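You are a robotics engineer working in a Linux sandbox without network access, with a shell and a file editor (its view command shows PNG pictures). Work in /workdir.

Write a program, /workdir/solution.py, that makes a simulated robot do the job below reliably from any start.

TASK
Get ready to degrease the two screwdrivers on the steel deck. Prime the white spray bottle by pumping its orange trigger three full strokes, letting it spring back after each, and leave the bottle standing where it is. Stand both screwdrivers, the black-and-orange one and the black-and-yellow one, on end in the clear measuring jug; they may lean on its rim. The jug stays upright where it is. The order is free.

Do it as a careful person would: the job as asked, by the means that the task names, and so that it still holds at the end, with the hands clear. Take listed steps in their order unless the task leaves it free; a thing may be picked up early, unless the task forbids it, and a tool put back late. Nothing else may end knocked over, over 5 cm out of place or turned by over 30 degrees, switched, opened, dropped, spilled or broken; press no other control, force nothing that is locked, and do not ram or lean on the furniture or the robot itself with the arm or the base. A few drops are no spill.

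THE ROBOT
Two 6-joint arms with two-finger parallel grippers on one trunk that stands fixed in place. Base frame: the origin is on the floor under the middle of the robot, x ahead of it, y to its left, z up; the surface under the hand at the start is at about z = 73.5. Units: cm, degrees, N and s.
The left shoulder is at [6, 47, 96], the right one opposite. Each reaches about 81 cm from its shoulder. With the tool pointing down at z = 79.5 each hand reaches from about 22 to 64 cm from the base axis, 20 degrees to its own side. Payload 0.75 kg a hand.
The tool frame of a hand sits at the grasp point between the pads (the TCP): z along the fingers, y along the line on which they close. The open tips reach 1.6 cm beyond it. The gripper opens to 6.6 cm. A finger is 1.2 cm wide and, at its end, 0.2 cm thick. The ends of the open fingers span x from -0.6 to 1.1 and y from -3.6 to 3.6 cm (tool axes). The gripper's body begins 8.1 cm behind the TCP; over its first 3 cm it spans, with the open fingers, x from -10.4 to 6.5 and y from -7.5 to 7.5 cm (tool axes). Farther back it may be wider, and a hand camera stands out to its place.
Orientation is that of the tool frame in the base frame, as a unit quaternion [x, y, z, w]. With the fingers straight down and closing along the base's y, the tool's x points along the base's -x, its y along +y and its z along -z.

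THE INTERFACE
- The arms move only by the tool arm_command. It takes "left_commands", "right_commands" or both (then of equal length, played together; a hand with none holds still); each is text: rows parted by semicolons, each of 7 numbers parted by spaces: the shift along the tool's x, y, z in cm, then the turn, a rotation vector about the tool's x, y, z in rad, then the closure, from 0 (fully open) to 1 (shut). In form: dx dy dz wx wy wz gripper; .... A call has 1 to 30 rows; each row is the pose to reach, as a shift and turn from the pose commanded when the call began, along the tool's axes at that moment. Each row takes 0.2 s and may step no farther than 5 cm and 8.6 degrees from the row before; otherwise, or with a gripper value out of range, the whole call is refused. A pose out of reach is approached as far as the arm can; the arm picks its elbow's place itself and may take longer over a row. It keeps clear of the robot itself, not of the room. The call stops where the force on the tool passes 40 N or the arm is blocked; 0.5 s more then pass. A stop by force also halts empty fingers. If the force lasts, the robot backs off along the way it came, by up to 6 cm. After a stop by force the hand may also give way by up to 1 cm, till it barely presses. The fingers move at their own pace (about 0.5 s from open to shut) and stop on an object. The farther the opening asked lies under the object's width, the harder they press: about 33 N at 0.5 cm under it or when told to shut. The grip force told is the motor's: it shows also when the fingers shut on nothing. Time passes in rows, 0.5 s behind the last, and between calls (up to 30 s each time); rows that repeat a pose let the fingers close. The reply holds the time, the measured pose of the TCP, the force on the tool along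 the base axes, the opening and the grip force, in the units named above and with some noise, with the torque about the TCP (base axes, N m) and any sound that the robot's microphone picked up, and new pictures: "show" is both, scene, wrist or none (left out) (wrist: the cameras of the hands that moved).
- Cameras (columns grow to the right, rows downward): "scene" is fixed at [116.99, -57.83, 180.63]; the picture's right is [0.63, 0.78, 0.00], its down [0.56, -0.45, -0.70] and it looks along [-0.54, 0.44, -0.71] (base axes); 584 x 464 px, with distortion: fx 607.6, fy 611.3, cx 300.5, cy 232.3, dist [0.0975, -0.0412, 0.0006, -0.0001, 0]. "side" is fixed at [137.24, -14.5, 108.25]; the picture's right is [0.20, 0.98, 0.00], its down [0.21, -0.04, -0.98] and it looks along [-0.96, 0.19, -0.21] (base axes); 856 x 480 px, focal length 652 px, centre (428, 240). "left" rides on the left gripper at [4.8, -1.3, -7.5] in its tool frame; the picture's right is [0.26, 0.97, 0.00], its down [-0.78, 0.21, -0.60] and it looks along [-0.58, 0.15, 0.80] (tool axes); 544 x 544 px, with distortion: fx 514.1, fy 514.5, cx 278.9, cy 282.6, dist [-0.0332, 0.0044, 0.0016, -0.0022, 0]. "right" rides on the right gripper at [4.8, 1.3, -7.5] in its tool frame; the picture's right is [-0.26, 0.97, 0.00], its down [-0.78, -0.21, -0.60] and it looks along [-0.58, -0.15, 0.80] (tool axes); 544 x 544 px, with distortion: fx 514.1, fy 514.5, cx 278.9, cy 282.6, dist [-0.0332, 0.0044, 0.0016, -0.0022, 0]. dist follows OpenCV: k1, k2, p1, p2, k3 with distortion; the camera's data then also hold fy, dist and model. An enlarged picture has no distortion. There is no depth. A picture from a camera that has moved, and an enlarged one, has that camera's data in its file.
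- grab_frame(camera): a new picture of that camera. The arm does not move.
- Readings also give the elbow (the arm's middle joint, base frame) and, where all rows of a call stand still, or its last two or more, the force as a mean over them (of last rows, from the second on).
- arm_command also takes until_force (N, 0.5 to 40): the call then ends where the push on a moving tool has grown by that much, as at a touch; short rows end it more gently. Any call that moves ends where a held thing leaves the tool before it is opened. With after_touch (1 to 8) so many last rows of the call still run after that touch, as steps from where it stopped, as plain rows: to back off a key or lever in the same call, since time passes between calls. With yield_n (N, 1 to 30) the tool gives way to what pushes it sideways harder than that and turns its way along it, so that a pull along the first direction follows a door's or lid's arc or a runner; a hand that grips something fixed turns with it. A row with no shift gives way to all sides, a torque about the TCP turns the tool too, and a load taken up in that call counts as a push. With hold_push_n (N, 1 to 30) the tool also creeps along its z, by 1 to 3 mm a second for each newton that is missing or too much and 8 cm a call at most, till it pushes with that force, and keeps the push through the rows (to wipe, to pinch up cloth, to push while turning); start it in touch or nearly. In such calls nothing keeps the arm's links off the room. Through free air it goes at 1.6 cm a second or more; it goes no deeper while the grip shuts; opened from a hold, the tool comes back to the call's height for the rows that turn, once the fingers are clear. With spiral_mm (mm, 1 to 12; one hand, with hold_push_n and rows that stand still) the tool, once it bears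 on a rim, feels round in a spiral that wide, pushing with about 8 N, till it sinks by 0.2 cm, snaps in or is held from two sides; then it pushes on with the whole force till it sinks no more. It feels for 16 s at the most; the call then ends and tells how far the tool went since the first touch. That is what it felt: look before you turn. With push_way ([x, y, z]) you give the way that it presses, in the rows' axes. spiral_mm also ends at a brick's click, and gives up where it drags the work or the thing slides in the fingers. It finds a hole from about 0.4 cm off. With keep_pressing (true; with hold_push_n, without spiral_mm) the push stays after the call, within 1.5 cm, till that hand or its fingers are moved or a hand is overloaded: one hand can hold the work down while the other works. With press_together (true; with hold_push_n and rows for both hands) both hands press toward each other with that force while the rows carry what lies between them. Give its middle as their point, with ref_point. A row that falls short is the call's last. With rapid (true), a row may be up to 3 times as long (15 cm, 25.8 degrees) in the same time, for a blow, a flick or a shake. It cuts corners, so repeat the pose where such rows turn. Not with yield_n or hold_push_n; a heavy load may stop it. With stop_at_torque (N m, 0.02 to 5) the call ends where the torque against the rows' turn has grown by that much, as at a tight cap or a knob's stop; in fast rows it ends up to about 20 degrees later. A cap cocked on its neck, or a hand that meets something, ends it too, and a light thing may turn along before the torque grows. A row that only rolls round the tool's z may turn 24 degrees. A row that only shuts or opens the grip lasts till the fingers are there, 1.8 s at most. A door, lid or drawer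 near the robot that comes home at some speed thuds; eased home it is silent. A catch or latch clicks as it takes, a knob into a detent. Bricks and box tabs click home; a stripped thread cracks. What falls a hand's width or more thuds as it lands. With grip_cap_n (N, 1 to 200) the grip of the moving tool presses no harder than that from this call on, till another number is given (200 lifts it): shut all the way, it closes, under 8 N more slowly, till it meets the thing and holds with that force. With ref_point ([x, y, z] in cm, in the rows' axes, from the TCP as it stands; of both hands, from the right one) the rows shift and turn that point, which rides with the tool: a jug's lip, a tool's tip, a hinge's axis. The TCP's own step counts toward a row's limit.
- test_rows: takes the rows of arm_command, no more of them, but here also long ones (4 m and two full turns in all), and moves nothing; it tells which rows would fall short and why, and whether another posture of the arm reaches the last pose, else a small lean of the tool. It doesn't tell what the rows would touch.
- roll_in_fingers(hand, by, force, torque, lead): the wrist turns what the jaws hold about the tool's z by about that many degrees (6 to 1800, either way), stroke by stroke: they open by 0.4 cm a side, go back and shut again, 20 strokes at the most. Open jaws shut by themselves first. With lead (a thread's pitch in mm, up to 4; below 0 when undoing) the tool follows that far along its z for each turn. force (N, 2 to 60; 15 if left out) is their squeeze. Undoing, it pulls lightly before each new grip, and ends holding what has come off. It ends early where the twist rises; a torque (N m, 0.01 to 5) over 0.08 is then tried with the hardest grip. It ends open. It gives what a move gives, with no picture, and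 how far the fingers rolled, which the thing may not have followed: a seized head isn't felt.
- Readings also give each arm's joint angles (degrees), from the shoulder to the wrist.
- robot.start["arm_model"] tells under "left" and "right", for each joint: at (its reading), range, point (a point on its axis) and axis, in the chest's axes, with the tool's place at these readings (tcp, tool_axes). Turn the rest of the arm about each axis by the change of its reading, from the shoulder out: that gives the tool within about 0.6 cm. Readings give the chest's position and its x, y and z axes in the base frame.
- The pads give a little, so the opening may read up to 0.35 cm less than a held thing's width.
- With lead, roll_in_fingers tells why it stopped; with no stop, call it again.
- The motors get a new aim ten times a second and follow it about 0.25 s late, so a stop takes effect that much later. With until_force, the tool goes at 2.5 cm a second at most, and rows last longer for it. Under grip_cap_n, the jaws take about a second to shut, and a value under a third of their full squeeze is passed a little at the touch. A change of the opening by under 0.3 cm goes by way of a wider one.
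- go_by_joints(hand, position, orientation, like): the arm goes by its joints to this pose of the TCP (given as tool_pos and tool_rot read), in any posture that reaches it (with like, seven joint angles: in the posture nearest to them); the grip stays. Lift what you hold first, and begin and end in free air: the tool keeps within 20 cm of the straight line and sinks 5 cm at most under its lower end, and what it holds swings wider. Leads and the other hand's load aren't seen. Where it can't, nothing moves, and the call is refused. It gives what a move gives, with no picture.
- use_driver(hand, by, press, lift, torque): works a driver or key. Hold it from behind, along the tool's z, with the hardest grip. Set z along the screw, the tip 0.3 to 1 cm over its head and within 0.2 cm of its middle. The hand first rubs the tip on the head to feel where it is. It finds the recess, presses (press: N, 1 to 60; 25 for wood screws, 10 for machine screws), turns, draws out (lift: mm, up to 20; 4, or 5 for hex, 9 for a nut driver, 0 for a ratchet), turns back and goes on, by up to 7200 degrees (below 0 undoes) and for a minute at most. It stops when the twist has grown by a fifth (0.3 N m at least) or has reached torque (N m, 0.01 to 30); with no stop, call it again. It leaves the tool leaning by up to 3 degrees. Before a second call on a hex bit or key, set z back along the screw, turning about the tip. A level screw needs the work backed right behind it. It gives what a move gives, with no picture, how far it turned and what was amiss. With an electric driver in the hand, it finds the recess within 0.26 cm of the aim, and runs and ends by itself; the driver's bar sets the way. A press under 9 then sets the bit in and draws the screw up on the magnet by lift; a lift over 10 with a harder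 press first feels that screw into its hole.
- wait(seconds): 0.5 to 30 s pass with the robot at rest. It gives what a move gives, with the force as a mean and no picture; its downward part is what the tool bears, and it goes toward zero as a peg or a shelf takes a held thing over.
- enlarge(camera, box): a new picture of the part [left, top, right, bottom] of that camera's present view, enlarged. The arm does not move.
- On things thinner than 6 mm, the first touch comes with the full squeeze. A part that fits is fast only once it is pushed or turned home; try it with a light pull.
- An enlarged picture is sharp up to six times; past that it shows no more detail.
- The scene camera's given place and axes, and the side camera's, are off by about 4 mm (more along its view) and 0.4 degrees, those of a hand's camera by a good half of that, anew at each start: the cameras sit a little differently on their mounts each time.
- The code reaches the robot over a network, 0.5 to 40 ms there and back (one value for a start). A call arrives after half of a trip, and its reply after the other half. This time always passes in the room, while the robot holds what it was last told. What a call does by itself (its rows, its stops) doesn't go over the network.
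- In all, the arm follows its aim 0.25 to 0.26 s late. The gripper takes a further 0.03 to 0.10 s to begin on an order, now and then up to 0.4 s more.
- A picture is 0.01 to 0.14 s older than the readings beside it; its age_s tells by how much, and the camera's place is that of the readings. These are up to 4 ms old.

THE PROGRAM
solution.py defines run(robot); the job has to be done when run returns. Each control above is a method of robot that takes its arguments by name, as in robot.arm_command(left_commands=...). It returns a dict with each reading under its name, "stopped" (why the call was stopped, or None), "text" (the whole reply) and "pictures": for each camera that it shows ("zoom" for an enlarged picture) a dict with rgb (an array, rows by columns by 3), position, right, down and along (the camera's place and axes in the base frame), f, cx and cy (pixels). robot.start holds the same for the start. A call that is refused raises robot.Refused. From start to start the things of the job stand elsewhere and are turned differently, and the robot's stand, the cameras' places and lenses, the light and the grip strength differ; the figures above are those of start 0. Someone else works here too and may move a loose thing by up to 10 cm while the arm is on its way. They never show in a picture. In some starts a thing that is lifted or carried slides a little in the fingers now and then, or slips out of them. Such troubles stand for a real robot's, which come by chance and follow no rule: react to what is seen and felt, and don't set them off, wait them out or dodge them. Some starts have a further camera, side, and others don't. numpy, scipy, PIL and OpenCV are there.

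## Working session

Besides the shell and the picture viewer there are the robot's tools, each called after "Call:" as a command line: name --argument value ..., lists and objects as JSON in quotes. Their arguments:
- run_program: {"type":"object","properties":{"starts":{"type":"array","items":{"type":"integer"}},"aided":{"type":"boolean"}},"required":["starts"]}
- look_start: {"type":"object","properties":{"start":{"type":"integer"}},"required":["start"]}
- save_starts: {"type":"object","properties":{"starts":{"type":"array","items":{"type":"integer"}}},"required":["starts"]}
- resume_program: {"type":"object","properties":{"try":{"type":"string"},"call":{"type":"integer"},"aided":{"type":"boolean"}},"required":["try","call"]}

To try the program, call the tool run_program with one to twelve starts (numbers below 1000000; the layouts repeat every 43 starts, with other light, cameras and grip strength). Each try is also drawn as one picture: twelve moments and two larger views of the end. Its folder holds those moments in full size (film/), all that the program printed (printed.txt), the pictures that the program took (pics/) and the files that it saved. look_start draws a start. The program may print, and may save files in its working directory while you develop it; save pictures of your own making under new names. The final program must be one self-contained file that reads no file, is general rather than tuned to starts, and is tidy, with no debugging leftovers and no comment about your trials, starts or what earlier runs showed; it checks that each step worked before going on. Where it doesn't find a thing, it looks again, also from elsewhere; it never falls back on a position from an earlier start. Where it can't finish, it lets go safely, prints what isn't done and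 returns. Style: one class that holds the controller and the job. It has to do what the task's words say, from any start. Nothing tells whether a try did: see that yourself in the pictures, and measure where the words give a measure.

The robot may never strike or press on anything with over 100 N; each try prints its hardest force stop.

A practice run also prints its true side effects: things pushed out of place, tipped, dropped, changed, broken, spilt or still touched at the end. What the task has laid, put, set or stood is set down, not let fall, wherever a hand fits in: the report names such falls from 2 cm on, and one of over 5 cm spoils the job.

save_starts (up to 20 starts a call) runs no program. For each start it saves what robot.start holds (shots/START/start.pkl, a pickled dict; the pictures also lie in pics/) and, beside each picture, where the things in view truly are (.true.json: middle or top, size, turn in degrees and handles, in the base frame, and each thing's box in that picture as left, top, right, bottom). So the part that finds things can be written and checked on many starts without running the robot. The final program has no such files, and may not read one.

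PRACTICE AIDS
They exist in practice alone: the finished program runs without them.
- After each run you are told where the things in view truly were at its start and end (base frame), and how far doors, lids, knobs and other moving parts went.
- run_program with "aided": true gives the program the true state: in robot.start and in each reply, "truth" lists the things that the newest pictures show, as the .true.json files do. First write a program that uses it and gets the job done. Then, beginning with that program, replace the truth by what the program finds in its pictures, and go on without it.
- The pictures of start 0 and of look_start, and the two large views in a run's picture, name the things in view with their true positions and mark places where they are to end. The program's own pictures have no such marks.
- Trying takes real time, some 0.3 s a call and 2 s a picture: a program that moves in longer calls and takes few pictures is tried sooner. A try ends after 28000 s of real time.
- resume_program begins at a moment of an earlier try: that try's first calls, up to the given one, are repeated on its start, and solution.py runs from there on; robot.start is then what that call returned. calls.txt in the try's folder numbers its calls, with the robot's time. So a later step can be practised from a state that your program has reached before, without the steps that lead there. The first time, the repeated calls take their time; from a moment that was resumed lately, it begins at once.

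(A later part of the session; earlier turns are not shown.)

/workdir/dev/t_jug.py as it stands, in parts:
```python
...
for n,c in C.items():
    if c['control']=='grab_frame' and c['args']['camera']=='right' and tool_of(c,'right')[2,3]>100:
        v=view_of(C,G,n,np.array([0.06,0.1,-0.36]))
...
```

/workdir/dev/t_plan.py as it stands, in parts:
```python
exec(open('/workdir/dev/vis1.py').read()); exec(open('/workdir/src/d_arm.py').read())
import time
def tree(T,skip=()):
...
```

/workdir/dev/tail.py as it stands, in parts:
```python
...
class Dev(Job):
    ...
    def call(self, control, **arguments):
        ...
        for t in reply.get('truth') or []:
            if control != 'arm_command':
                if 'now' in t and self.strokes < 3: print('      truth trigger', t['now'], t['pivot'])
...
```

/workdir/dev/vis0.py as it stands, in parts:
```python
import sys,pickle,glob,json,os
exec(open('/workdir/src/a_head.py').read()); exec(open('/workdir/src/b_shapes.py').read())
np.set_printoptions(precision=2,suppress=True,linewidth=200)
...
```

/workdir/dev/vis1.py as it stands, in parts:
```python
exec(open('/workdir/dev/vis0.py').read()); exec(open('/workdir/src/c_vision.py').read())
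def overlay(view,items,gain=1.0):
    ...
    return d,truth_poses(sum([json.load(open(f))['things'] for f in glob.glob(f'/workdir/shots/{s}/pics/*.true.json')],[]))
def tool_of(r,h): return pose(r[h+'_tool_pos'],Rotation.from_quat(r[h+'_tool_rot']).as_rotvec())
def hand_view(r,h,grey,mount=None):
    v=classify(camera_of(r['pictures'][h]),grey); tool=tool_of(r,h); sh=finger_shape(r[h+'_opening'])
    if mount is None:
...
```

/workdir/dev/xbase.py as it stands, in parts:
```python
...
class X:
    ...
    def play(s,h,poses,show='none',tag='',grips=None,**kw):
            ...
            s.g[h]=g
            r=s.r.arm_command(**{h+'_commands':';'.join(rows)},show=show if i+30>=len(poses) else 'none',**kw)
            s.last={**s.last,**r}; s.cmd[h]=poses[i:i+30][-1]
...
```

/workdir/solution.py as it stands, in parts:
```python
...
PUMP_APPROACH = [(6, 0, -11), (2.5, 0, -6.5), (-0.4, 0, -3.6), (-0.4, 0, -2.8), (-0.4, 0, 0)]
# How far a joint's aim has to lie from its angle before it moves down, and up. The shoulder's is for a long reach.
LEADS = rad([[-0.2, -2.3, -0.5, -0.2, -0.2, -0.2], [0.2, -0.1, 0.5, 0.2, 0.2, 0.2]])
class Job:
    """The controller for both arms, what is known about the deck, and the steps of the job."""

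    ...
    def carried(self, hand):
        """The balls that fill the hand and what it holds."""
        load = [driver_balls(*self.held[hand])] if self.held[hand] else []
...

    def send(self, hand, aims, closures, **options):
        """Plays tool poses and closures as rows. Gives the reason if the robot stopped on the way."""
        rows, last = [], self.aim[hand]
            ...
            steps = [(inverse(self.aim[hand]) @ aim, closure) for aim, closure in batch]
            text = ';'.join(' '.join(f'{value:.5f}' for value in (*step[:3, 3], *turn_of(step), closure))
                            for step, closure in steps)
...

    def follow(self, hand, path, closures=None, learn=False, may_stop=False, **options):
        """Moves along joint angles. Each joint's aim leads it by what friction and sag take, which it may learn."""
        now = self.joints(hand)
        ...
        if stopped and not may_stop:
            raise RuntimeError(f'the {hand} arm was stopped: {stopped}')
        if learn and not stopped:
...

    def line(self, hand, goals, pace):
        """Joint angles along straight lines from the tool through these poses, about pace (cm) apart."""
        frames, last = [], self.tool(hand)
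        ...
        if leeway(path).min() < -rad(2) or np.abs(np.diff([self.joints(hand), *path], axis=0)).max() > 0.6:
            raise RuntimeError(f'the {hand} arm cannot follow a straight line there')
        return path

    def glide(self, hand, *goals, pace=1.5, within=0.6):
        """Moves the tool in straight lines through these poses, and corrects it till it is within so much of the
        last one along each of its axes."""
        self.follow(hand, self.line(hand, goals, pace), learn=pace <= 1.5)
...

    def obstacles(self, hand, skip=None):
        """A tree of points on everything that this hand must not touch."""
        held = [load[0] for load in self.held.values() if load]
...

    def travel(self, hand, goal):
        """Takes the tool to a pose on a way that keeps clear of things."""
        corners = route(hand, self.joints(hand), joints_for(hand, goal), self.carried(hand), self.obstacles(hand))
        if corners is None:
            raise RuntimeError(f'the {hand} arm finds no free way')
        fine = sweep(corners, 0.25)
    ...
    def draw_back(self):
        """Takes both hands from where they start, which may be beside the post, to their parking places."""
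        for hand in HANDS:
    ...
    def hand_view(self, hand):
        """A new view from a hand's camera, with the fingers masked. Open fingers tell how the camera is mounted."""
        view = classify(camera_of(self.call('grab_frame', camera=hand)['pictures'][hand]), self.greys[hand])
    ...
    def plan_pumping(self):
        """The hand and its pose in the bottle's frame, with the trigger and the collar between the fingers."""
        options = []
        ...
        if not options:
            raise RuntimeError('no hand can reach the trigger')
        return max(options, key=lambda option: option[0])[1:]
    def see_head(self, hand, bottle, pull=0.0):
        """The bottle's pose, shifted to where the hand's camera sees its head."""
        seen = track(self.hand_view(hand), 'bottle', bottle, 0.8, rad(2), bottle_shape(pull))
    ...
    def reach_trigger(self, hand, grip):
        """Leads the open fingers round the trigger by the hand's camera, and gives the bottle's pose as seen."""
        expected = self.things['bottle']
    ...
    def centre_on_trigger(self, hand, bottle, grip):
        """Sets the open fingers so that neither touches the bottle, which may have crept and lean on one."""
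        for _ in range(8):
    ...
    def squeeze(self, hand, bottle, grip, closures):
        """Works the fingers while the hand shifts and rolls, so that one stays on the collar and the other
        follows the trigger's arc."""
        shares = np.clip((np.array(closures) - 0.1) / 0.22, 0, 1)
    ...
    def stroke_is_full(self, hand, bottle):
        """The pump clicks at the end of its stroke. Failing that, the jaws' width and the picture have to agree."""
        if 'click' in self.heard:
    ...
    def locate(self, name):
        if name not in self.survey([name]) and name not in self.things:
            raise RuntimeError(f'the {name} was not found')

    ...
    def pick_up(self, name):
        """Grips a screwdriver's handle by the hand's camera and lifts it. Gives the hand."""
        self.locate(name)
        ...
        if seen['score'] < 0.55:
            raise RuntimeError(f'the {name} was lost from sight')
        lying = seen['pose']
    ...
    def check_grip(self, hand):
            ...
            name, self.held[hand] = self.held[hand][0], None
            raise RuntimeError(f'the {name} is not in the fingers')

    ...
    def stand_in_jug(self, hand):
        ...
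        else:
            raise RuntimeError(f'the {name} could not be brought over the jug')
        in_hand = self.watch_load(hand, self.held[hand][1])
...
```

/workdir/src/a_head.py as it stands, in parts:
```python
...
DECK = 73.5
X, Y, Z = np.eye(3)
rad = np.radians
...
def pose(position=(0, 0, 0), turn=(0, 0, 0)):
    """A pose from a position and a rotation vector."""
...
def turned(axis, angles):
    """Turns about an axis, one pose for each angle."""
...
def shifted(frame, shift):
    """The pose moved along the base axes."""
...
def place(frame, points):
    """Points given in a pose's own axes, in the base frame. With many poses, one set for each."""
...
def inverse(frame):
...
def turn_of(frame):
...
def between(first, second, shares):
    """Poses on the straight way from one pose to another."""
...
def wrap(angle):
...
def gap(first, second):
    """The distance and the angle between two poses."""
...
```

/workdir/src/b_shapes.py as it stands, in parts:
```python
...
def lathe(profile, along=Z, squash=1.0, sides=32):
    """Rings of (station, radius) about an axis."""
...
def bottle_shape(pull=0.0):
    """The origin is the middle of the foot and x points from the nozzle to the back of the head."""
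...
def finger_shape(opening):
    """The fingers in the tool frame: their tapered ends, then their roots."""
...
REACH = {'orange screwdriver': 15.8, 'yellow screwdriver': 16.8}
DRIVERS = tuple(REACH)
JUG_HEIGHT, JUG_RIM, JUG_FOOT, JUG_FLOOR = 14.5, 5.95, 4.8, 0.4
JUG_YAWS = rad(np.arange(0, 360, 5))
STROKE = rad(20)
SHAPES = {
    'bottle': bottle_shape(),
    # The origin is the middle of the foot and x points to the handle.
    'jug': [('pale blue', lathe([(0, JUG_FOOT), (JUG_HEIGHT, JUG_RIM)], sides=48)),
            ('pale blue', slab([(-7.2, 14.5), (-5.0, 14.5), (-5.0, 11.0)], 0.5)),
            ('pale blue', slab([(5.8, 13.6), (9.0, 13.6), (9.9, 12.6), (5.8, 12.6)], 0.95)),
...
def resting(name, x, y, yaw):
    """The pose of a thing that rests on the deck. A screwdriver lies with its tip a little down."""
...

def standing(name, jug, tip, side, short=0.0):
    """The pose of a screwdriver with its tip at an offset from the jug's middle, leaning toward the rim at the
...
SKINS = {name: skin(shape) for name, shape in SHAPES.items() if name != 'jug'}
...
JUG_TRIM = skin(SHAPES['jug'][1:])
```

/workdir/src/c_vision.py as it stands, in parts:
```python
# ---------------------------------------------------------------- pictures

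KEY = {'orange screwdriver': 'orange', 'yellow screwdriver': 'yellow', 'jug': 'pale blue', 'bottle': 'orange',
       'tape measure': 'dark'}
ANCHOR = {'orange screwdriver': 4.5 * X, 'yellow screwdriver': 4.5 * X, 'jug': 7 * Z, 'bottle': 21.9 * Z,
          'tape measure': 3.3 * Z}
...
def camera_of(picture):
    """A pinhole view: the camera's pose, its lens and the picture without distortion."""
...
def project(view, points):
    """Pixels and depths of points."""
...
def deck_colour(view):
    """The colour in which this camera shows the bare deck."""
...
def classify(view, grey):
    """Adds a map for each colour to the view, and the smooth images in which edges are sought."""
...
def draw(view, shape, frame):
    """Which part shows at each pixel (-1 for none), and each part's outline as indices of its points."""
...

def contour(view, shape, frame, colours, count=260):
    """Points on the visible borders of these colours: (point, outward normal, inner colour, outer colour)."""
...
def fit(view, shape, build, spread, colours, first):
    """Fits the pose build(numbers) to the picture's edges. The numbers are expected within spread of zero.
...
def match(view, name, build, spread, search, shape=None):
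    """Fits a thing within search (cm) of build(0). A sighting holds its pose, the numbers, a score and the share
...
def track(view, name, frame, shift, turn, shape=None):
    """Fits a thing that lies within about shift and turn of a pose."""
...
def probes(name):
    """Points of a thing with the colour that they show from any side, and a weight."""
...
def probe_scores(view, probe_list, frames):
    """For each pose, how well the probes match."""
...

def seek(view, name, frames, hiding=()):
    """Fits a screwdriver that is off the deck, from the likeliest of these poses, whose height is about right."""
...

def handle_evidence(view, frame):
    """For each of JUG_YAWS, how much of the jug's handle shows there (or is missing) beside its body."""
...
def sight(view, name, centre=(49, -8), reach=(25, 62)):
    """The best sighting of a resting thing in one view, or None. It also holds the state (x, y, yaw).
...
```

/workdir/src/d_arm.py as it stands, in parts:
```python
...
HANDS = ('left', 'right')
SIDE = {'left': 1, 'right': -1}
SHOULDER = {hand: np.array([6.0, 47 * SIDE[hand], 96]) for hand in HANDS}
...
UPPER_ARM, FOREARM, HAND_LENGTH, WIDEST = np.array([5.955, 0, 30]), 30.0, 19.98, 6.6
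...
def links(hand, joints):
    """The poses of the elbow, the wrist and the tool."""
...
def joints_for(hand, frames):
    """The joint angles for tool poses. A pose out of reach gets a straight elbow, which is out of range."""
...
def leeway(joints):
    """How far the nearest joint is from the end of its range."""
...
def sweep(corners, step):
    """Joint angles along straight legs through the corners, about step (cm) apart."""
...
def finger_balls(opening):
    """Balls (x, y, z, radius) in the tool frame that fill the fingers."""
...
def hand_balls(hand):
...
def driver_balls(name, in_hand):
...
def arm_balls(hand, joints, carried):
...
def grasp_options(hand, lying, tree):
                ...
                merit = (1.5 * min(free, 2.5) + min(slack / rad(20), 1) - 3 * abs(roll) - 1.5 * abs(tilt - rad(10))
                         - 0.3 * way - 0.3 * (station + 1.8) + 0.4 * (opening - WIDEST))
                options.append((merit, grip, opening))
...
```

View /workdir/v/s1.png

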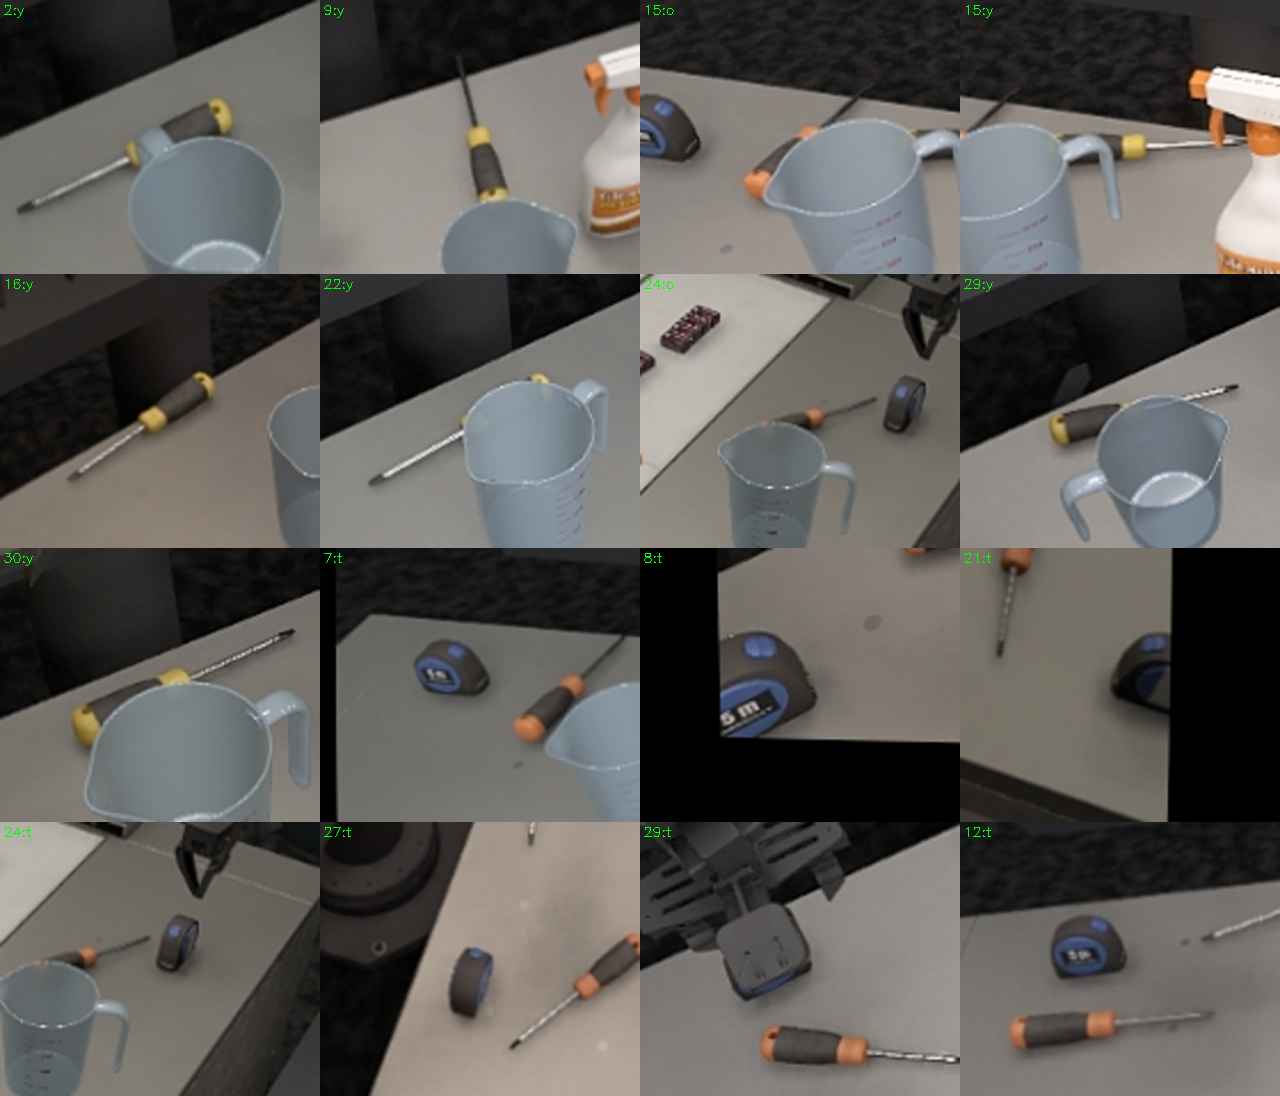

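```bash
cd /workdir && mkdir -p bak && cp -r src bak/src_run010 && python - <<'E'
import re
p='src/c_vision.py'; s=open(p).read()
old=s[s.index("def seek("):s.index("def handle_evidence")]
new='''def seek(view, name, frames, shape):
    """Fits a screwdriver that is off the deck, from the likeliest of these poses, whose height is about right."""
    frames = np.array(frames)
    scores = probe_scores(view, probes(name), frames)
    near = frames[scores > scores.max() - 0.02]
    first = near[np.linalg.norm(near[:, :3, 3] - np.median(near[:, :3, 3], 0), axis=1).argmin()]
    middle = first[:3, 3]
    return match(view, name, lambda numbers: pose(middle + numbers[:3], numbers[3:]) @ pose(-middle) @ first,
                 [1.5, 1.5, 0.5] + [rad(4)] * 3, 1.0, shape)


def sight_standing(view, name, jug):
    """The best sighting of the part of a screwdriver that stands out of the jug."""
    tips = [np.zeros(2)] + [point[:2] for point in lathe([(0, 2), (0, 4)], sides=8)]
    frames = [standing(name, jug, tip, side) for tip in tips for side in rad(np.arange(0, 360, 10))]
    top = [SHAPES[name][0], ('dark', lathe([(-2.95, 1.64), (-0.8, 1.66)], X, 0.96)),
           (None, lathe([(-0.8, 1.66), (3.4, 1.23)], X, 0.96))]
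    return seek(view, name, frames, top)


def sight_rim(view, jug):
    """The best sighting of the jug from close above, near this pose; None if too little of its outline shows."""
    body, found = SHAPES['jug'][:1], []
    for shift in (0 * X, 3 * X, -3 * X, 3 * Y, -3 * Y):
        seen = track(view, 'jug', shifted(jug, shift), 1.2, rad(1.5), body)
        if len(contour(view, body, seen['pose'], (KEY['jug'],))[0]) > 45:
            found.append((seen['score'] - 0.02 * gap(jug, seen['pose'])[0], seen))
    return max(found, key=lambda pair: pair[0])[1] if found else None


'''
s=s.replace(old,new)
s=s.replace('''def contour(view''','''def mask(view, shape, frame):
    """Leaves out what this shape covers in the view."""
    view['seen'] &= cv2.dilate((draw(view, shape, frame)[0] >= 0).astype(np.uint8), np.ones((7, 7))) == 0


def contour(view''',1)
open(p,'w').write(s)
p='src/d_arm.py'; s=open(p).read()
s=s.replace("- 0.3 * way - 0.3","- 0.6 * way - 0.3")
s=s.rstrip('\n')+'''


def lay_options(hand, name, in_hand, tree):
    """Free places on the deck where the hand can lay the screwdriver that it holds, the roomiest first."""
    spots = np.array([resting(name, x, y, yaw) for x in (39, 45, 51, 57) for y in range(-48, 36, 7)
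                      for yaw in rad(np.arange(0, 360, 30))])
    spots = spots[np.abs(place(spots, REACH[name] * X[None])[:, 0, 0] - 49) < 15]
    tool = spots @ inverse(in_hand)
    tools = np.stack([shifted(tool, 8 * Z), tool, tool @ pose(-5 * Z)], 1)
    carried = np.vstack([finger_balls(RELEASE_OPENING), hand_balls(hand), driver_balls(name, in_hand)])
    spare, room = rate_poses(hand, tools, carried, tree)
    own = driver_balls(name, np.eye(4))
    apart = np.minimum(tree.query(place(spots, own[:, :3]))[0].min(-1), 10)
    good = np.flatnonzero((spare > rad(5)) & (room > 1) & (apart > 4))
    return spots[good[np.argsort(-apart[good] - 5 * np.minimum(spare[good], 0.4))]]
'''
open(p,'w').write(s)
p='src/b_shapes.py'; s=open(p).read()
s=s.replace('''def standing(name''','''def moved(name, first, second, far):
    """Whether two poses of a resting thing differ by more than far, or by a turn that matters as much."""
    distance, angle = gap(first, second)
    return distance > far or (name in DRIVERS + ('bottle',) and angle > rad(6) * far)


def standing(name''',1)
open(p,'w').write(s)
E
cat > src/e_job.py <<'E'
# ---------------------------------------------------------------- the job

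# The scores from which a sighting counts: found afresh, and followed from a known pose.
SURE, LIKELY = 0.68, 0.55
# In the bottle's frame: where the tool stands between trigger and collar, and where the rear finger bears.
PUMP_POINT, COLLAR_BACK = np.array([-1.45, 0, 20.3]), np.array([1.63, 0, 21.2])
PUMP_APPROACH = [(7.5, 0, -14), (2.5, 0, -6.5), (-0.4, 0, -3.6), (-0.4, 0, -2.8), (-0.4, 0, 0)]
# How far a joint's aim has to lie from its angle before it moves down, and up. The shoulder's is for a long reach.
LEADS = rad([[-0.2, -2.3, -0.5, -0.2, -0.2, -0.2], [0.2, -0.1, 0.5, 0.2, 0.2, 0.2]])
# Where the hands stand to search the deck: hand, x, y and the heading in which its camera looks.
VANTAGES = [('right', 27, -45, 0), ('right', 27, -24, 0), ('right', 27, -8, 15), ('right', 47, -36, 90),
            ('right', 47, -26, -90), ('left', 27, 12, -15), ('left', 47, 36, -90), ('left', 27, 38, 0)]
PARKING = {hand: pose((27, 45 * SIDE[hand], 106), np.pi * Y) for hand in HANDS}
OTHER = dict(zip(HANDS, HANDS[::-1]))


class Job:
    """The controller for both arms, what is known about the deck, and the steps of the job."""

    def __init__(self, robot):
        self.robot = robot
        self.reading = dict(robot.start)
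        self.heard = ''
        first_views = {camera: camera_of(picture) for camera, picture in robot.start['pictures'].items()}
        self.scene = first_views['scene']
        self.greys = {camera: deck_colour(view) for camera, view in first_views.items()}
        # For each hand: the commanded pose and closure, what its joints' leads have learnt, its load as (name, pose
        # in the tool frame), the poses that take it back to free air, and the errors of its camera's place.
        self.aim = {hand: self.tool(hand) for hand in HANDS}
        self.closure = dict.fromkeys(HANDS, 0.0)
        self.trim = {hand: np.zeros_like(LEADS) for hand in HANDS}
        self.held = dict.fromkeys(HANDS)
        self.way_out = {hand: [] for hand in HANDS}
        self.mounts = {hand: [] for hand in HANDS}
        self.bias = {hand: np.zeros(3) for hand in HANDS}
        # The things' poses, where the scene camera last saw them, and which of the poses are its own.
        self.things, self.surveyed, self.anchors = {}, {}, set()
        self.handle = np.zeros(len(JUG_YAWS))
        self.missing, self.lifted, self.in_jug = set(SHAPES), set(), set()
        self.strokes = 0

    # ------------------------------------------------------------ readings and moves

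    def call(self, control, **arguments):
        reply = getattr(self.robot, control)(**arguments)
        self.reading.update(reply)
        self.heard += str(reply.get('heard') or '')
        return reply

    def tool(self, hand):
        return pose(self.reading[hand + '_tool_pos'], Rotation.from_quat(self.reading[hand + '_tool_rot']).as_rotvec())

    def joints(self, hand):
        return joints_for(hand, self.tool(hand))

    def opening(self, hand):
        return self.reading[hand + '_opening']

    def carried(self, hand):
        """The balls that fill the hand and what it holds."""
        load = [driver_balls(*self.held[hand])] if self.held[hand] else []
        return np.vstack([finger_balls(self.opening(hand)), hand_balls(hand)] + load)

    def send(self, hand, aims, closures):
        """Plays tool poses and closures as rows. Gives the reason if the robot stopped on the way."""
        rows, last = [], self.aim[hand]
        for aim, closure in zip(aims, closures):
            distance, angle = gap(last, aim)
            count = int(max(distance / 4.6, angle / 0.14)) + 1
            rows += [(step, closure) for step in between(last, aim, np.arange(1, count + 1) / count)]
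            last = aim
        while rows:
            count = len(rows) if len(rows) <= 30 else min(30, len(rows) - 8)
            batch, rows = rows[:count], rows[count:]
            steps = [(inverse(self.aim[hand]) @ aim, closure) for aim, closure in batch]
            text = ';'.join(' '.join(f'{value:.5f}' for value in (*step[:3, 3], *turn_of(step), closure))
                            for step, closure in steps)
            stopped = self.call('arm_command', **{hand + '_commands': text})['stopped']
            self.aim[hand], self.closure[hand] = batch[-1]
            if stopped:
                self.aim[hand] = self.tool(hand)
                return stopped
        return None

    def follow(self, hand, path, closures=None, learn=False, may_stop=False):
        """Moves along joint angles. Each joint's aim leads it by what friction and sag take, which it may learn."""
        now = self.joints(hand)
        lead = wrap(joints_for(hand, self.aim[hand]) - now)
        aims = []
        for joints, tool in zip(path, links(hand, path)[2]):
            reach = np.clip((np.linalg.norm((tool[:3, 3] - SHOULDER[hand])[:2]) - 15) / 35, 0.15, 1.2)
            down, up = LEADS * (1, reach, 1, 1, 1, 1) + self.trim[hand]
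            lead = np.clip(lead + 10 * (joints - now), np.minimum(down, up - 1e-3), up)
            aims.append(joints + lead)
            now = joints
        closures = [self.closure[hand]] * len(path) if closures is None else list(closures)
        stopped = self.send(hand, links(hand, aims + aims[-1:])[2], closures + closures[-1:])
        if stopped and not may_stop:
            raise RuntimeError(f'the {hand} arm was stopped: {stopped}')
        if learn and not stopped:
            miss = 0.7 * np.clip(wrap(now - self.joints(hand)), -0.012, 0.012)
            self.trim[hand] = np.clip(self.trim[hand] + miss * [lead <= down, lead >= up], -rad(1.5), rad(1.5))
        return stopped

    def line(self, hand, goals, pace):
        """Joint angles along straight lines from the tool through these poses, about pace (cm) apart."""
        frames, last = [], self.tool(hand)
        for goal in goals:
            distance, angle = gap(last, goal)
            count = int(max(distance, 25 * angle) / pace) + 1
            shares = np.arange(1.0, count + 1)
            if goal is goals[-1]:
                shares = np.append(shares[:-1], count - np.array([0.4, 0.1, 0]))
            frames.extend(between(last, goal, shares / count))
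            last = goal
        path = joints_for(hand, np.array(frames))
        if leeway(path).min() < -rad(2) or np.abs(np.diff([self.joints(hand), *path], axis=0)).max() > 0.6:
            raise RuntimeError(f'the {hand} arm cannot follow a straight line there')
        return path

    def glide(self, hand, *goals, pace=1.5, within=np.inf):
        """Moves the tool in straight lines through these poses, and corrects it till it is within so much of the
        last one along each of its axes."""
        self.follow(hand, self.line(hand, goals, pace), learn=pace <= 1.5)
        for _ in range(3):
            if np.all(np.abs((inverse(goals[-1]) @ self.tool(hand))[:3, 3]) < within):
                break
            self.follow(hand, self.line(hand, goals[-1:], pace), learn=True)

    def obstacles(self, hand, skip=None):
        """A tree of points on everything that this hand must not touch."""
        clouds = [place(frame, SKINS[name]) for name, frame in self.things.items() if name != skip]
        if 'jug' in self.things:
            yaws = JUG_YAWS[self.handle > self.handle.max() - 1.5]
            clouds.append(place(pose(self.things['jug'][:3, 3]) @ turned(Z, yaws), JUG_TRIM).reshape(-1, 3))
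        if not {'bottle', 'jug'} <= set(self.things):
            clouds.append(np.mgrid[34:68:2, -60:42:2, DECK + 27:DECK + 28].reshape(3, -1).T)
        centres, radii = arm_balls(OTHER[hand], self.joints(OTHER[hand]), self.carried(OTHER[hand]))
        clouds.append((centres[:, None] + radii[:, None, None] * np.vstack([np.eye(3), -np.eye(3)])).reshape(-1, 3))
        return cKDTree(np.vstack(clouds))

    def back_out(self, hand):
        """Takes the tool out from among things, by the poses that were kept for that."""
        way, self.way_out[hand] = self.way_out[hand], []
        if way:
            self.glide(hand, *way, pace=0.8)

    def travel(self, hand, goal):
        """Takes the tool to a pose on a way that keeps clear of things."""
        self.back_out(hand)
        corners = route(hand, self.joints(hand), joints_for(hand, goal), self.carried(hand), self.obstacles(hand))
        if corners is None:
            raise RuntimeError(f'the {hand} arm finds no free way')
        fine = sweep(corners, 0.25)
        tools = links(hand, fine)[2]
        turns = Rotation.from_matrix(np.swapaxes(tools[:-1, :3, :3], 1, 2) @ tools[1:, :3, :3]).magnitude()
        effort = np.maximum.reduce([np.linalg.norm(np.diff(tools[:, :3, 3], axis=0), axis=1) / 3.5, turns / 0.125,
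                                    np.abs(np.diff(fine, axis=0)).max(1) / 0.16])
        run = np.append(0, np.cumsum(effort))
        speeds = np.ones(int(run[-1]) + 4)
        speeds[:2], speeds[-2:] = (0.3, 0.7), (0.6, 0.25)
        self.follow(hand, fine[np.searchsorted(run, np.cumsum(speeds) / speeds.sum() * run[-1]).clip(0, len(run) - 1)])

    def set_opening(self, hand, opening):
        self.send(hand, [self.aim[hand]] * 3, [1 - min(opening / WIDEST, 1)] * 3)

    def park(self, hand):
        """Takes an empty hand out of the way, and opens it."""
        if self.held[hand]:
            return
        if np.any(np.array(gap(self.tool(hand), PARKING[hand])) > (4, 0.5)):
            self.travel(hand, PARKING[hand])
        if self.closure[hand] > 0:
            self.set_opening(hand, WIDEST)

    def draw_back(self):
        """Takes both hands from where they start, which may be beside the post, to their parking places."""
        for hand in HANDS:
            tool = self.tool(hand)
            x, y, z = tool[:3, 3]
            stops = (x, min(y, 52), z), (min(x, 30), min(y, 52), max(z, 104)), PARKING[hand][:3, 3]
            self.glide(hand, *(shifted(tool, stop - tool[:3, 3]) for stop in stops), pace=3)

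    # ------------------------------------------------------------ looking

    def scene_view(self, centre=None, radius=0.0):
        """A new view from the scene camera; with a centre, enlarged to so many cm around it. None if it is outside."""
        if centre is None:
            picture = self.call('grab_frame', camera='scene')['pictures']['scene']
        else:
            pixel, depth = project(self.scene, centre)
            half = radius * self.scene['lens'][0, 0] / max(depth, 20)
            box = np.clip([pixel - half, pixel + half], 0, self.scene['seen'].shape[::-1])
            if (box[1] - box[0]).min() < 0.8 * half:
                return None
            picture = self.call('enlarge', camera='scene', box=[int(side) for side in box.ravel()])['pictures']['zoom']
        return classify(camera_of(picture), self.greys['scene'])

    def hand_view(self, hand):
        """A new view from a hand's camera, with the fingers masked. Open fingers tell how the camera is mounted."""
        view = classify(camera_of(self.call('grab_frame', camera=hand)['pictures'][hand]), self.greys[hand])
        tool, fingers = self.tool(hand), finger_shape(self.opening(hand))
        if self.opening(hand) > WIDEST - 0.2:
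            shift, share = fit(view, fingers, lambda numbers: tool @ pose(numbers), [0.25] * 3, ('dark',), 30)
            if share > 0.6:
                self.mounts[hand].append(shift)
        if self.mounts[hand]:
            view['pose'] = shifted(view['pose'], -tool[:3, :3] @ np.median(self.mounts[hand], 0))
        view['pivot'] = tool[:3, 3]
        mask(view, fingers, tool)
        return view

    def note(self, name, frame, sighting=None):
        """Keeps where a thing was seen. Without a sighting on the deck, it is a screwdriver in the jug."""
        if name == 'jug':
            stayed = name in self.things and not moved(name, self.things[name], frame, 3)
            self.handle = 0.7 * self.handle * stayed + sighting['handle']
            for inside in self.in_jug:
                self.things[inside] = shifted(self.things[inside], frame[:3, 3] - self.things[name][:3, 3])
        if sighting is None:
            self.in_jug.add(name)
        self.things[name] = frame
        self.missing.discard(name)
        self.anchors.discard(name)

    def forget(self, name):
        """Takes a thing as missing, to be looked for afresh. Its last pose is still kept clear of."""
        self.missing.add(name)
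        self.in_jug.discard(name)
        self.surveyed.pop(name, None)

    def loose_things(self):
        held = [load[0] for load in self.held.values() if load]
        return [name for name in SHAPES if name not in self.in_jug and name not in held]

    def unaccounted(self):
        """The screwdrivers that have left the fingers and have not been seen since."""
        return [name for name in self.loose_things() if name in self.lifted & self.missing]

    def survey(self):
        """Looks at the deck with the scene camera. A sighting that repeats the last one tells nothing new."""
        wide = self.scene_view()
        for name in self.loose_things():
            rough = sight(wide, name)
            close = rough and rough['score'] > 0.1 and self.scene_view(place(rough['pose'], ANCHOR[name]), 17)
            fine = close and sight(close, name, rough['state'][:2], (12, 12))
            if not fine or fine['score'] < (LIKELY if name == 'jug' else SURE) or fine['shown'] < 0.8:
                continue
            if name not in self.surveyed or moved(name, self.surveyed[name], fine['pose'], 0.8):
                self.note(name, fine['pose'], fine)
                self.surveyed[name] = fine['pose']
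                self.anchors.add(name)
        close = self.unaccounted() and self.scene_view(self.things['jug'][:3, 3] + JUG_HEIGHT * Z, 14)
        for name in self.unaccounted() if close else []:
            seen = sight_standing(close, name, self.things['jug'])
            if seen['score'] > LIKELY:
                self.note(name, seen['pose'])

    def look_from(self, hand):
        """Notes the things that a hand's camera sees, and gives their sightings in that arm's own terms."""
        view = self.hand_view(hand)
        sightings = {name: sight(view, name) for name in self.loose_things()}
        sightings = {name: seen for name, seen in sightings.items()
                     if seen and seen['score'] > SURE and seen['shown'] > 0.6}
        frames = {name: resting(name, *seen['state']) for name, seen in sightings.items()}
        agreed = [name for name in sightings
                  if name in self.anchors - self.missing and not moved(name, self.things[name], frames[name], 3.5)]
        if agreed:
            self.bias[hand] = np.mean([self.things[name][:3, 3] - frames[name][:3, 3] for name in agreed], 0)
        for name, seen in sightings.items():
            if name not in agreed:
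                self.note(name, shifted(frames[name], self.bias[hand]), seen)
        for name in self.unaccounted() if 'jug' in sightings else []:
            jug = sightings['jug']['pose']
            seen = sight_standing(view, name, jug)
            if seen['score'] > LIKELY:
                self.note(name, shifted(seen['pose'], self.things['jug'][:3, 3] - jug[:3, 3]))
        return sightings

    def search(self, names):
        """Looks at the deck, and then from above with the hands' cameras while any of these things is missing."""
        self.survey()
        for hand, x, y, way in VANTAGES:
            if self.missing & set(names) and not self.held[hand]:
                self.park(OTHER[hand])
                self.travel(hand, pose((x, y, 106), rad(way) * Z) @ pose(turn=np.pi * Y))
                self.look_from(hand)

    def locate(self, *names):
        self.search(names)
        for name in self.missing & set(names):
            self.forget(name)
            raise RuntimeError(f'the {name} was not found')

    def approach(self, hand, name, goal):
        """Takes the hand to where it can see a thing from close by, checks that nothing near has been moved
        meanwhile, and gives the thing's pose in that arm's own terms."""
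        before = dict(self.things)
        self.park(OTHER[hand])
        self.travel(hand, goal)
        self.survey()
        seen = self.look_from(hand).get(name)
        if seen is None and not moved(name, before[name], self.things[name], 2):
            self.missing.add(name)
        if seen is None or self.disturbed(before, self.things[name]):
            raise RuntimeError(f'things near the {name} are not where they were')
        return seen['pose']

    def disturbed(self, before, around):
        """Whether anything near this pose is new or has moved since the poses before."""
        return any(gap(frame, around)[0] < 25 and (name not in before or moved(name, before[name], frame, 2))
                   for name, frame in self.things.items())

    def follow_thing(self, hand, name, frame):
        """The pose of a thing that the hand's camera has just seen at about this one."""
        seen = track(self.hand_view(hand), name, frame, 0.8, rad(2))
        if seen['score'] < LIKELY:
            raise RuntimeError(f'the {name} was lost from sight')
        return seen['pose']

    # ------------------------------------------------------------ the bottle

    def plan_pumping(self):
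        """The hand and its pose in the bottle's frame, with the trigger and the collar between the fingers."""
        kinds = list(itertools.product((-1, 1), rad([0, 12, 24])))
        grips = np.array([pose(PUMP_POINT, way * np.pi / 2 * Z) @ pose(turn=(np.pi / 2 + pitch) * Y)
                          @ pose(turn=np.pi * Z) for way, pitch in kinds])
        tools = np.stack([self.things['bottle'] @ grips @ pose(offset) for offset in PUMP_APPROACH], 1)
        options = []
        for hand in HANDS:
            spare, room = rate_poses(hand, tools, self.carried(hand), self.obstacles(hand, 'bottle'))
            options += [(min(free, 3) + min(slack / rad(20), 1) - 2 * pitch, hand, grip)
                        for (_, pitch), grip, slack, free in zip(kinds, grips, spare, room)
                        if slack > rad(3) and free > 0.5]
        if not options:
            raise RuntimeError('no hand can reach the trigger')
        return max(options, key=lambda option: option[0])[1:]

    def see_head(self, hand, bottle):
        """The bottle's pose, shifted to where the hand's camera sees its head."""
        return shifted(bottle, place(self.follow_thing(hand, 'bottle', bottle), PUMP_POINT) - place(bottle, PUMP_POINT))

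    def reach_trigger(self, hand, grip):
        """Leads the open fingers round the trigger by the hand's camera, and gives the bottle's pose as seen."""
        bottle = self.approach(hand, 'bottle', self.things['bottle'] @ grip @ pose(PUMP_APPROACH[0]))
        self.way_out[hand] = [self.tool(hand)]
        self.glide(hand, bottle @ grip @ pose(PUMP_APPROACH[1]), pace=1.0, within=0.6)
        bottle = self.follow_thing(hand, 'bottle', bottle)
        self.way_out[hand].insert(0, self.tool(hand))
        for offset in PUMP_APPROACH[2:-1]:
            self.glide(hand, bottle @ grip @ pose(offset), pace=1.0, within=(0.25, 0.12, 0.4))
            bottle = self.see_head(hand, bottle)
        self.glide(hand, bottle @ grip @ pose(PUMP_APPROACH[-1]), pace=0.5, within=(0.4, 0.25, 0.4))
        return self.centre_on_trigger(hand, bottle, grip)

    def centre_on_trigger(self, hand, bottle, grip):
        """Sets the open fingers so that neither touches the bottle, which may have crept and lean on one."""
        for _ in range(8):
            self.way_out[hand] = self.way_from_trigger(bottle, grip)
            bottle = self.see_head(hand, bottle)
            off = place(inverse(bottle), self.tool(hand)[:3, 3]) - PUMP_POINT
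            if np.all(np.abs(off) < (0.17, 0.45, 0.25)):
                break
            self.glide(hand, bottle @ grip, pace=0.5, within=(0.22, 0.13, 0.4))
        return bottle

    def squeeze(self, hand, bottle, grip, closures):
        """Works the fingers while the hand shifts and rolls, so that one stays on the collar and the other
        follows the trigger's arc."""
        shares = np.clip((np.array(closures) - 0.1) / 0.22, 0, 1)
        tools = np.array([bottle @ pose(COLLAR_BACK, -rad(2.5) * share * Y) @ pose(0.75 * share * X - COLLAR_BACK)
                          @ grip for share in shares])
        if self.follow(hand, joints_for(hand, tools), closures, may_stop=True):
            self.follow(hand, joints_for(hand, tools[-3:]), closures[-3:], may_stop=True)
            self.set_opening(hand, WIDEST * (1 - closures[-1]))

    def stroke_is_full(self, hand, bottle):
        """The pump clicks at the end of its stroke. Failing that, the jaws' width and the picture have to agree."""
        if 'click' in self.heard:
            return True
        if not 3.9 < self.opening(hand) < 5.0:
            return False
        view = self.hand_view(hand)
        full, short = (track(view, 'bottle', bottle, 0.8, rad(2), bottle_shape(pull))['score']
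                       for pull in (STROKE, 0.7 * STROKE))
        return full > max(short, LIKELY)

    @staticmethod
    def way_from_trigger(bottle, grip):
        """Poses that lower the fingers to the thin neck, under the trigger, and draw them off."""
        below = bottle @ pose((0.5, 0, -1.7)) @ grip
        return [bottle @ pose(-1.4 * Z) @ grip, below, below @ pose(-3 * Z), below @ pose(-7 * Z),
                bottle @ grip @ pose(PUMP_APPROACH[0])]

    def leave_trigger(self, hand, bottle, grip):
        """Draws the fingers off, and goes back if the bottle is seen to come along."""
        for _ in range(3):
            way = self.way_from_trigger(bottle, grip)
            self.glide(hand, *way[:2], pace=0.4, within=(0.25, 0.4, 1))
            self.way_out[hand] = way[3:]
            self.glide(hand, way[2], pace=0.6)
            if gap(self.see_head(hand, bottle), bottle)[0] < 1.2:
                break
            self.glide(hand, way[1], pace=0.6, within=0.6)
            bottle = self.see_head(hand, bottle)
        self.park(hand)

    def prime(self):
        self.locate('bottle')
        hand, grip = self.plan_pumping()
        bottle = self.reach_trigger(hand, grip)
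        steps = np.arange(0.07, 0.4, 0.06)
        while self.strokes < 3:
            self.heard = ''
            self.squeeze(hand, bottle, grip, [*steps, 1, 1])
            full = self.stroke_is_full(hand, bottle)
            self.strokes += full
            self.squeeze(hand, bottle, grip, [*steps[::-1], 0, 0])
            bottle = self.centre_on_trigger(hand, bottle, grip)
            if not full:
                raise RuntimeError('the trigger did not go all the way')
        self.leave_trigger(hand, bottle, grip)

    # ------------------------------------------------------------ the screwdrivers

    def plan_standing(self, hand, name, in_hand):
        others = [place(self.things[other], SKINS[other]) for other in self.in_jug]
        return stand_option(hand, name, in_hand, self.things['jug'], self.obstacles(hand, name),
                            cKDTree(np.vstack(others)) if others else None, self.scene['pose'][:3, 3])

    def plan_grasp(self, name, lying):
        """The best (merit, hand, grip, opening) for both picking and standing a screwdriver, or None.

        A grip that cannot stand it has a merit under zero. It serves to lay it in a better place.
        """
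        options = [(merit, hand, grip, opening) for hand in HANDS
                   for merit, grip, opening in grasp_options(hand, lying, self.obstacles(hand, name))]
        kinds, plans = set(), []
        for merit, hand, grip, opening in sorted(options, key=lambda option: -option[0]):
            kind = hand, round(grip[0, 2], 1), grip[0, 0] > 0, round(grip[0, 3])
            if kind not in kinds and sum(plan[0] > 0 for plan in plans) < 10:
                kinds.add(kind)
                stand = self.plan_standing(hand, name, inverse(grip))
                plans.append((merit + (stand[0] + 20 if stand else -20), hand, grip, opening))
        return max(plans, key=lambda plan: plan[0], default=None)

    def pick_up(self, name):
        """Grips a screwdriver's handle by the hand's camera and lifts it. Gives the hand."""
        plan = self.plan_grasp(name, self.things[name])
        if plan is None:
            raise RuntimeError(f'no hand can reach the {name}')
        _, hand, grip, opening = plan
        self.park(hand) if self.closure[hand] > 0 else None
        lying = self.approach(hand, name, look_pose(self.things[name] @ grip))
        self.way_out[hand] = [self.tool(hand)]
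        self.glide(hand, lying @ grip @ pose((1, 0, -5)), within=0.6)
        lying = self.follow_thing(hand, name, lying)
        self.way_out[hand].insert(0, self.tool(hand))
        if opening < WIDEST:
            self.set_opening(hand, opening)
        self.glide(hand, lying @ grip @ pose(-2.5 * Z), lying @ grip, pace=0.8, within=0.3)
        self.set_opening(hand, 0)
        self.forget(name)
        miss = (inverse(self.tool(hand)) @ lying)[:3, 3] - inverse(grip)[:3, 3]
        self.held[hand] = name, shifted(inverse(grip), miss * (1, 0, 1))
        self.check_grip(hand)
        self.lifted.add(name)
        del self.things[name]
        self.way_out[hand] = [shifted(self.tool(hand), 8 * Z)]
        self.back_out(hand)
        return hand

    def check_grip(self, hand):
        if not 2.0 < self.opening(hand) < 3.9:
            name, self.held[hand] = self.held[hand][0], None
            raise RuntimeError(f'the {name} is not in the fingers')

    def see_load(self, hand):
        """Checks that the screwdriver is still held, and sees how it lies in the fingers. Gives the view."""
        self.check_grip(hand)
        name, in_hand = self.held[hand]
        view, tool = self.hand_view(hand), self.tool(hand)

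        def near(guess):
            return match(view, name, lambda numbers: tool @ pose(numbers[:3], numbers[3:]) @ guess,
                         [0.8, 0.15, 0.4, rad(1.5), rad(6), rad(1.5)], 1.0)

        seen = near(in_hand)
        if seen['score'] < SURE:
            slides = [pose(turn=swing * Y) @ in_hand @ pose(along * X) for swing in rad([-30, -15, 0, 15, 30])
                      for along in (-1.5, 0, 1.5)]
            seen = max([seen] + [near(guess) for guess in slides], key=lambda found: found['score'])
        if seen['score'] > LIKELY:
            self.held[hand] = name, inverse(tool) @ seen['pose']
        mask(view, SHAPES[name], tool @ self.held[hand][1])
        return view

    def see_error(self, hand, error):
        """What takes poses near the jug into this arm's own terms, given a guess at it; None if it can't be seen.

        The hand's camera sees the jug's rim under the screwdriver, or else the scene camera sees both.
        """
        view = self.see_load(hand)
        name, in_hand = self.held[hand]
        for inside in self.in_jug:
            mask(view, SHAPES[inside], error @ self.things[inside])
        seen = sight_rim(view, error @ self.things['jug'])
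        if seen and seen['score'] > LIKELY:
            return seen['pose'] @ inverse(self.things['jug'])
        driver = self.tool(hand) @ in_hand
        view = self.scene_view(place(inverse(error) @ driver, 5 * X), 16)
        fingers = [(None, place(inverse(in_hand), points)) for _, points in finger_shape(self.opening(hand))]
        guesses = [shifted(inverse(error) @ driver, shift) for shift in np.mgrid[-4:4.1:0.4, -4:4.1:0.4, :1].T.reshape(-1, 3)]
        seen = view and seek(view, name, guesses, SHAPES[name] + fingers)
        return driver @ inverse(seen['pose']) if seen and seen['score'] > LIKELY else None

    def touch_down(self, hand, goal):
        """Lowers the tool in short steps, from a little above this pose, till what it holds bears on something."""
        self.glide(hand, shifted(goal, Z), pace=0.8, within=0.5)
        for up in (0.3, -0.4, -1.1):
            height = self.tool(hand)[2, 3]
            self.follow(hand, self.line(hand, [shifted(goal, up * Z)], 0.4))
            if height - self.tool(hand)[2, 3] < 0.3 and self.tool(hand)[2, 3] - goal[2, 3] > up + 0.4:
                break
        self.follow(hand, [self.joints(hand)])

    def let_go(self, hand, way_out):
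        """Opens the fingers, draws them off and finds where the screwdriver has come to rest."""
        name, in_hand = self.held[hand]
        self.things[name] = self.tool(hand) @ in_hand
        self.set_opening(hand, RELEASE_OPENING)
        self.held[hand], self.way_out[hand] = None, way_out
        self.park(hand)
        self.locate(name)

    def lay_down(self, hand):
        """Lays the held screwdriver on the deck, in a free place from which it can be taken to the jug."""
        self.back_out(hand)
        self.see_load(hand)
        name, in_hand = self.held[hand]
        spots = lay_options(hand, name, in_hand, self.obstacles(hand))
        if not len(spots):
            raise RuntimeError(f'there is no place to lay the {name} down')
        spot = max(spots[:60:5], key=lambda lying: (self.plan_grasp(name, lying) or [-np.inf])[0])
        goal = spot @ inverse(in_hand)
        self.travel(hand, shifted(goal, 8 * Z))
        self.way_out[hand] = [self.tool(hand)]
        self.touch_down(hand, goal)
        self.let_go(hand, [self.tool(hand) @ pose(-7 * Z)])

    def carry_over_jug(self, hand):
        """Brings the held screwdriver above the jug. Gives the pose in which it is to stand, or None if the hand
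        cannot stand it as it holds it."""
        name = self.held[hand][0]
        self.back_out(hand)
        self.see_load(hand)
        self.locate('jug')
        for _ in range(4):
            before, in_hand = dict(self.things), self.held[hand][1]
            option = self.plan_standing(hand, name, in_hand)
            if option is None:
                return None
            _, tip, side, spin = option
            upright, leaning = (standing(name, self.things['jug'], tip, side, short) @ turned(X, spin)
                                for short in (1.5, 0.5))
            self.travel(hand, shifted(upright, HOVER * Z) @ inverse(in_hand))
            self.see_load(hand)
            self.survey()
            slide, swing = gap(in_hand, self.held[hand][1])
            if slide < 1 and swing < rad(10) and not self.disturbed(before, self.things['jug']):
                return upright, leaning
        raise RuntimeError(f'the {name} could not be brought over the jug')

    def lower_into_jug(self, hand, upright, leaning):
        """Lowers the screwdriver through the jug's mouth, leans it toward the rim and sets it on the floor."""
        error = self.see_error(hand, pose(-self.bias[hand]))
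        if error is None:
            self.missing.add('jug')
            raise RuntimeError('the jug is not to be seen under the screwdriver')
        for up in (HOVER, 6):
            self.glide(hand, error @ shifted(upright, up * Z) @ inverse(self.held[hand][1]), within=0.5)
            self.way_out[hand] = [shifted(self.tool(hand), (HOVER - up) * Z)]
            seen = self.see_error(hand, error)
            if seen is not None and gap(seen @ upright, error @ upright)[0] < 2.5:
                error = seen
        self.touch_down(hand, error @ leaning @ inverse(self.held[hand][1]))
        self.let_go(hand, [shifted(self.tool(hand) @ pose(-7 * Z), 2.8 * Z)])

    def stand(self, name):
        hand = next((hand for hand in HANDS if self.held[hand]), None)
        if hand is None:
            self.locate(name, 'jug')
            if name in self.in_jug:
                return
            hand = self.pick_up(name)
        if self.held[hand][0] == name and (poses := self.carry_over_jug(hand)):
            self.lower_into_jug(hand, *poses)
        else:
            self.lay_down(hand)

    # ------------------------------------------------------------ the whole

    def attempt(self, step, *arguments):
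        """Runs a step, and tells whether it ran through. Says what stopped it."""
        try:
            step(*arguments)
            return True
        except (RuntimeError, self.robot.Refused) as trouble:
            print(f'Trouble: {trouble}.')
            return False

    def recover(self, hand):
        """Frees a hand after trouble. It keeps a screwdriver that it still holds."""
        if self.held[hand]:
            self.attempt(self.check_grip, hand)
        if not self.held[hand] and self.closure[hand] > 0:
            self.set_opening(hand, self.opening(hand) + 2.2)
        self.back_out(hand)
        self.park(hand)

    def work(self, done, step, *arguments):
        """Repeats a step till it is done, a few times at most. It ends with both hands empty and parked."""
        for _ in range(4):
            if not done() and not self.attempt(step, *arguments):
                for hand in HANDS:
                    self.attempt(self.recover, hand)
        for hand in HANDS * 2:
            if not self.attempt(self.lay_down if self.held[hand] else self.park, hand):
                self.attempt(self.recover, hand)

    def check_all(self):
        """Looks afresh at the bottle, the jug and the screwdrivers in it."""
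        for name in ('bottle', 'jug', *self.in_jug):
            self.forget(name)
        self.locate('bottle', 'jug', *DRIVERS)

    def run(self):
        self.attempt(self.draw_back)
        self.attempt(self.search, SHAPES)
        for _ in range(3):
            self.work(lambda: self.strokes == 3, self.prime)
            for name in DRIVERS:
                self.work(lambda: name in self.in_jug, self.stand, name)
            self.attempt(self.check_all)
            if self.strokes == 3 and self.in_jug == set(DRIVERS):
                break
        for hand in HANDS:
            self.attempt(self.park, hand)
        undone = [f'the bottle has had {self.strokes} of its 3 strokes'] * (self.strokes < 3)
        undone += [f'the {name} is not seen standing in the jug' for name in DRIVERS if name not in self.in_jug]
        undone += [f'the {name} is not seen upright' for name in ('bottle', 'jug') if name in self.missing]
        print('Not done: ' + '; '.join(undone) + '.' if undone else 'Done.')


def run(robot):
    Job(robot).run()
E
python - <<'E'
import pickle,glob,numpy as np
P={h:[] for h in ('left','right')}
for f in glob.glob('/workdir/shots/*/start.pkl'):
    d=pickle.load(open(f,'rb'))
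    for h in P: P[h].append(list(d[h+'_tool_pos'])+list(d['chest position'] if 'chest position' in d else d['chest_position']))
for h in P: print(h,np.min(P[h],0),np.max(P[h],0))
E
```

```text
left [ 2.528e+01  9.850e+00  9.424e+01 -2.000e-02 -2.000e-02  9.597e+01] [3.9740e+01 7.2470e+01 1.1214e+02 2.0000e-02 2.0000e-02 9.6020e+01]
right [ 3.119e+01 -3.670e+01  9.578e+01 -2.000e-02 -2.000e-02  9.597e+01] [ 4.7670e+01 -1.0820e+01  1.0633e+02  2.0000e-02  2.0000e-02  9.6020e+01]
```

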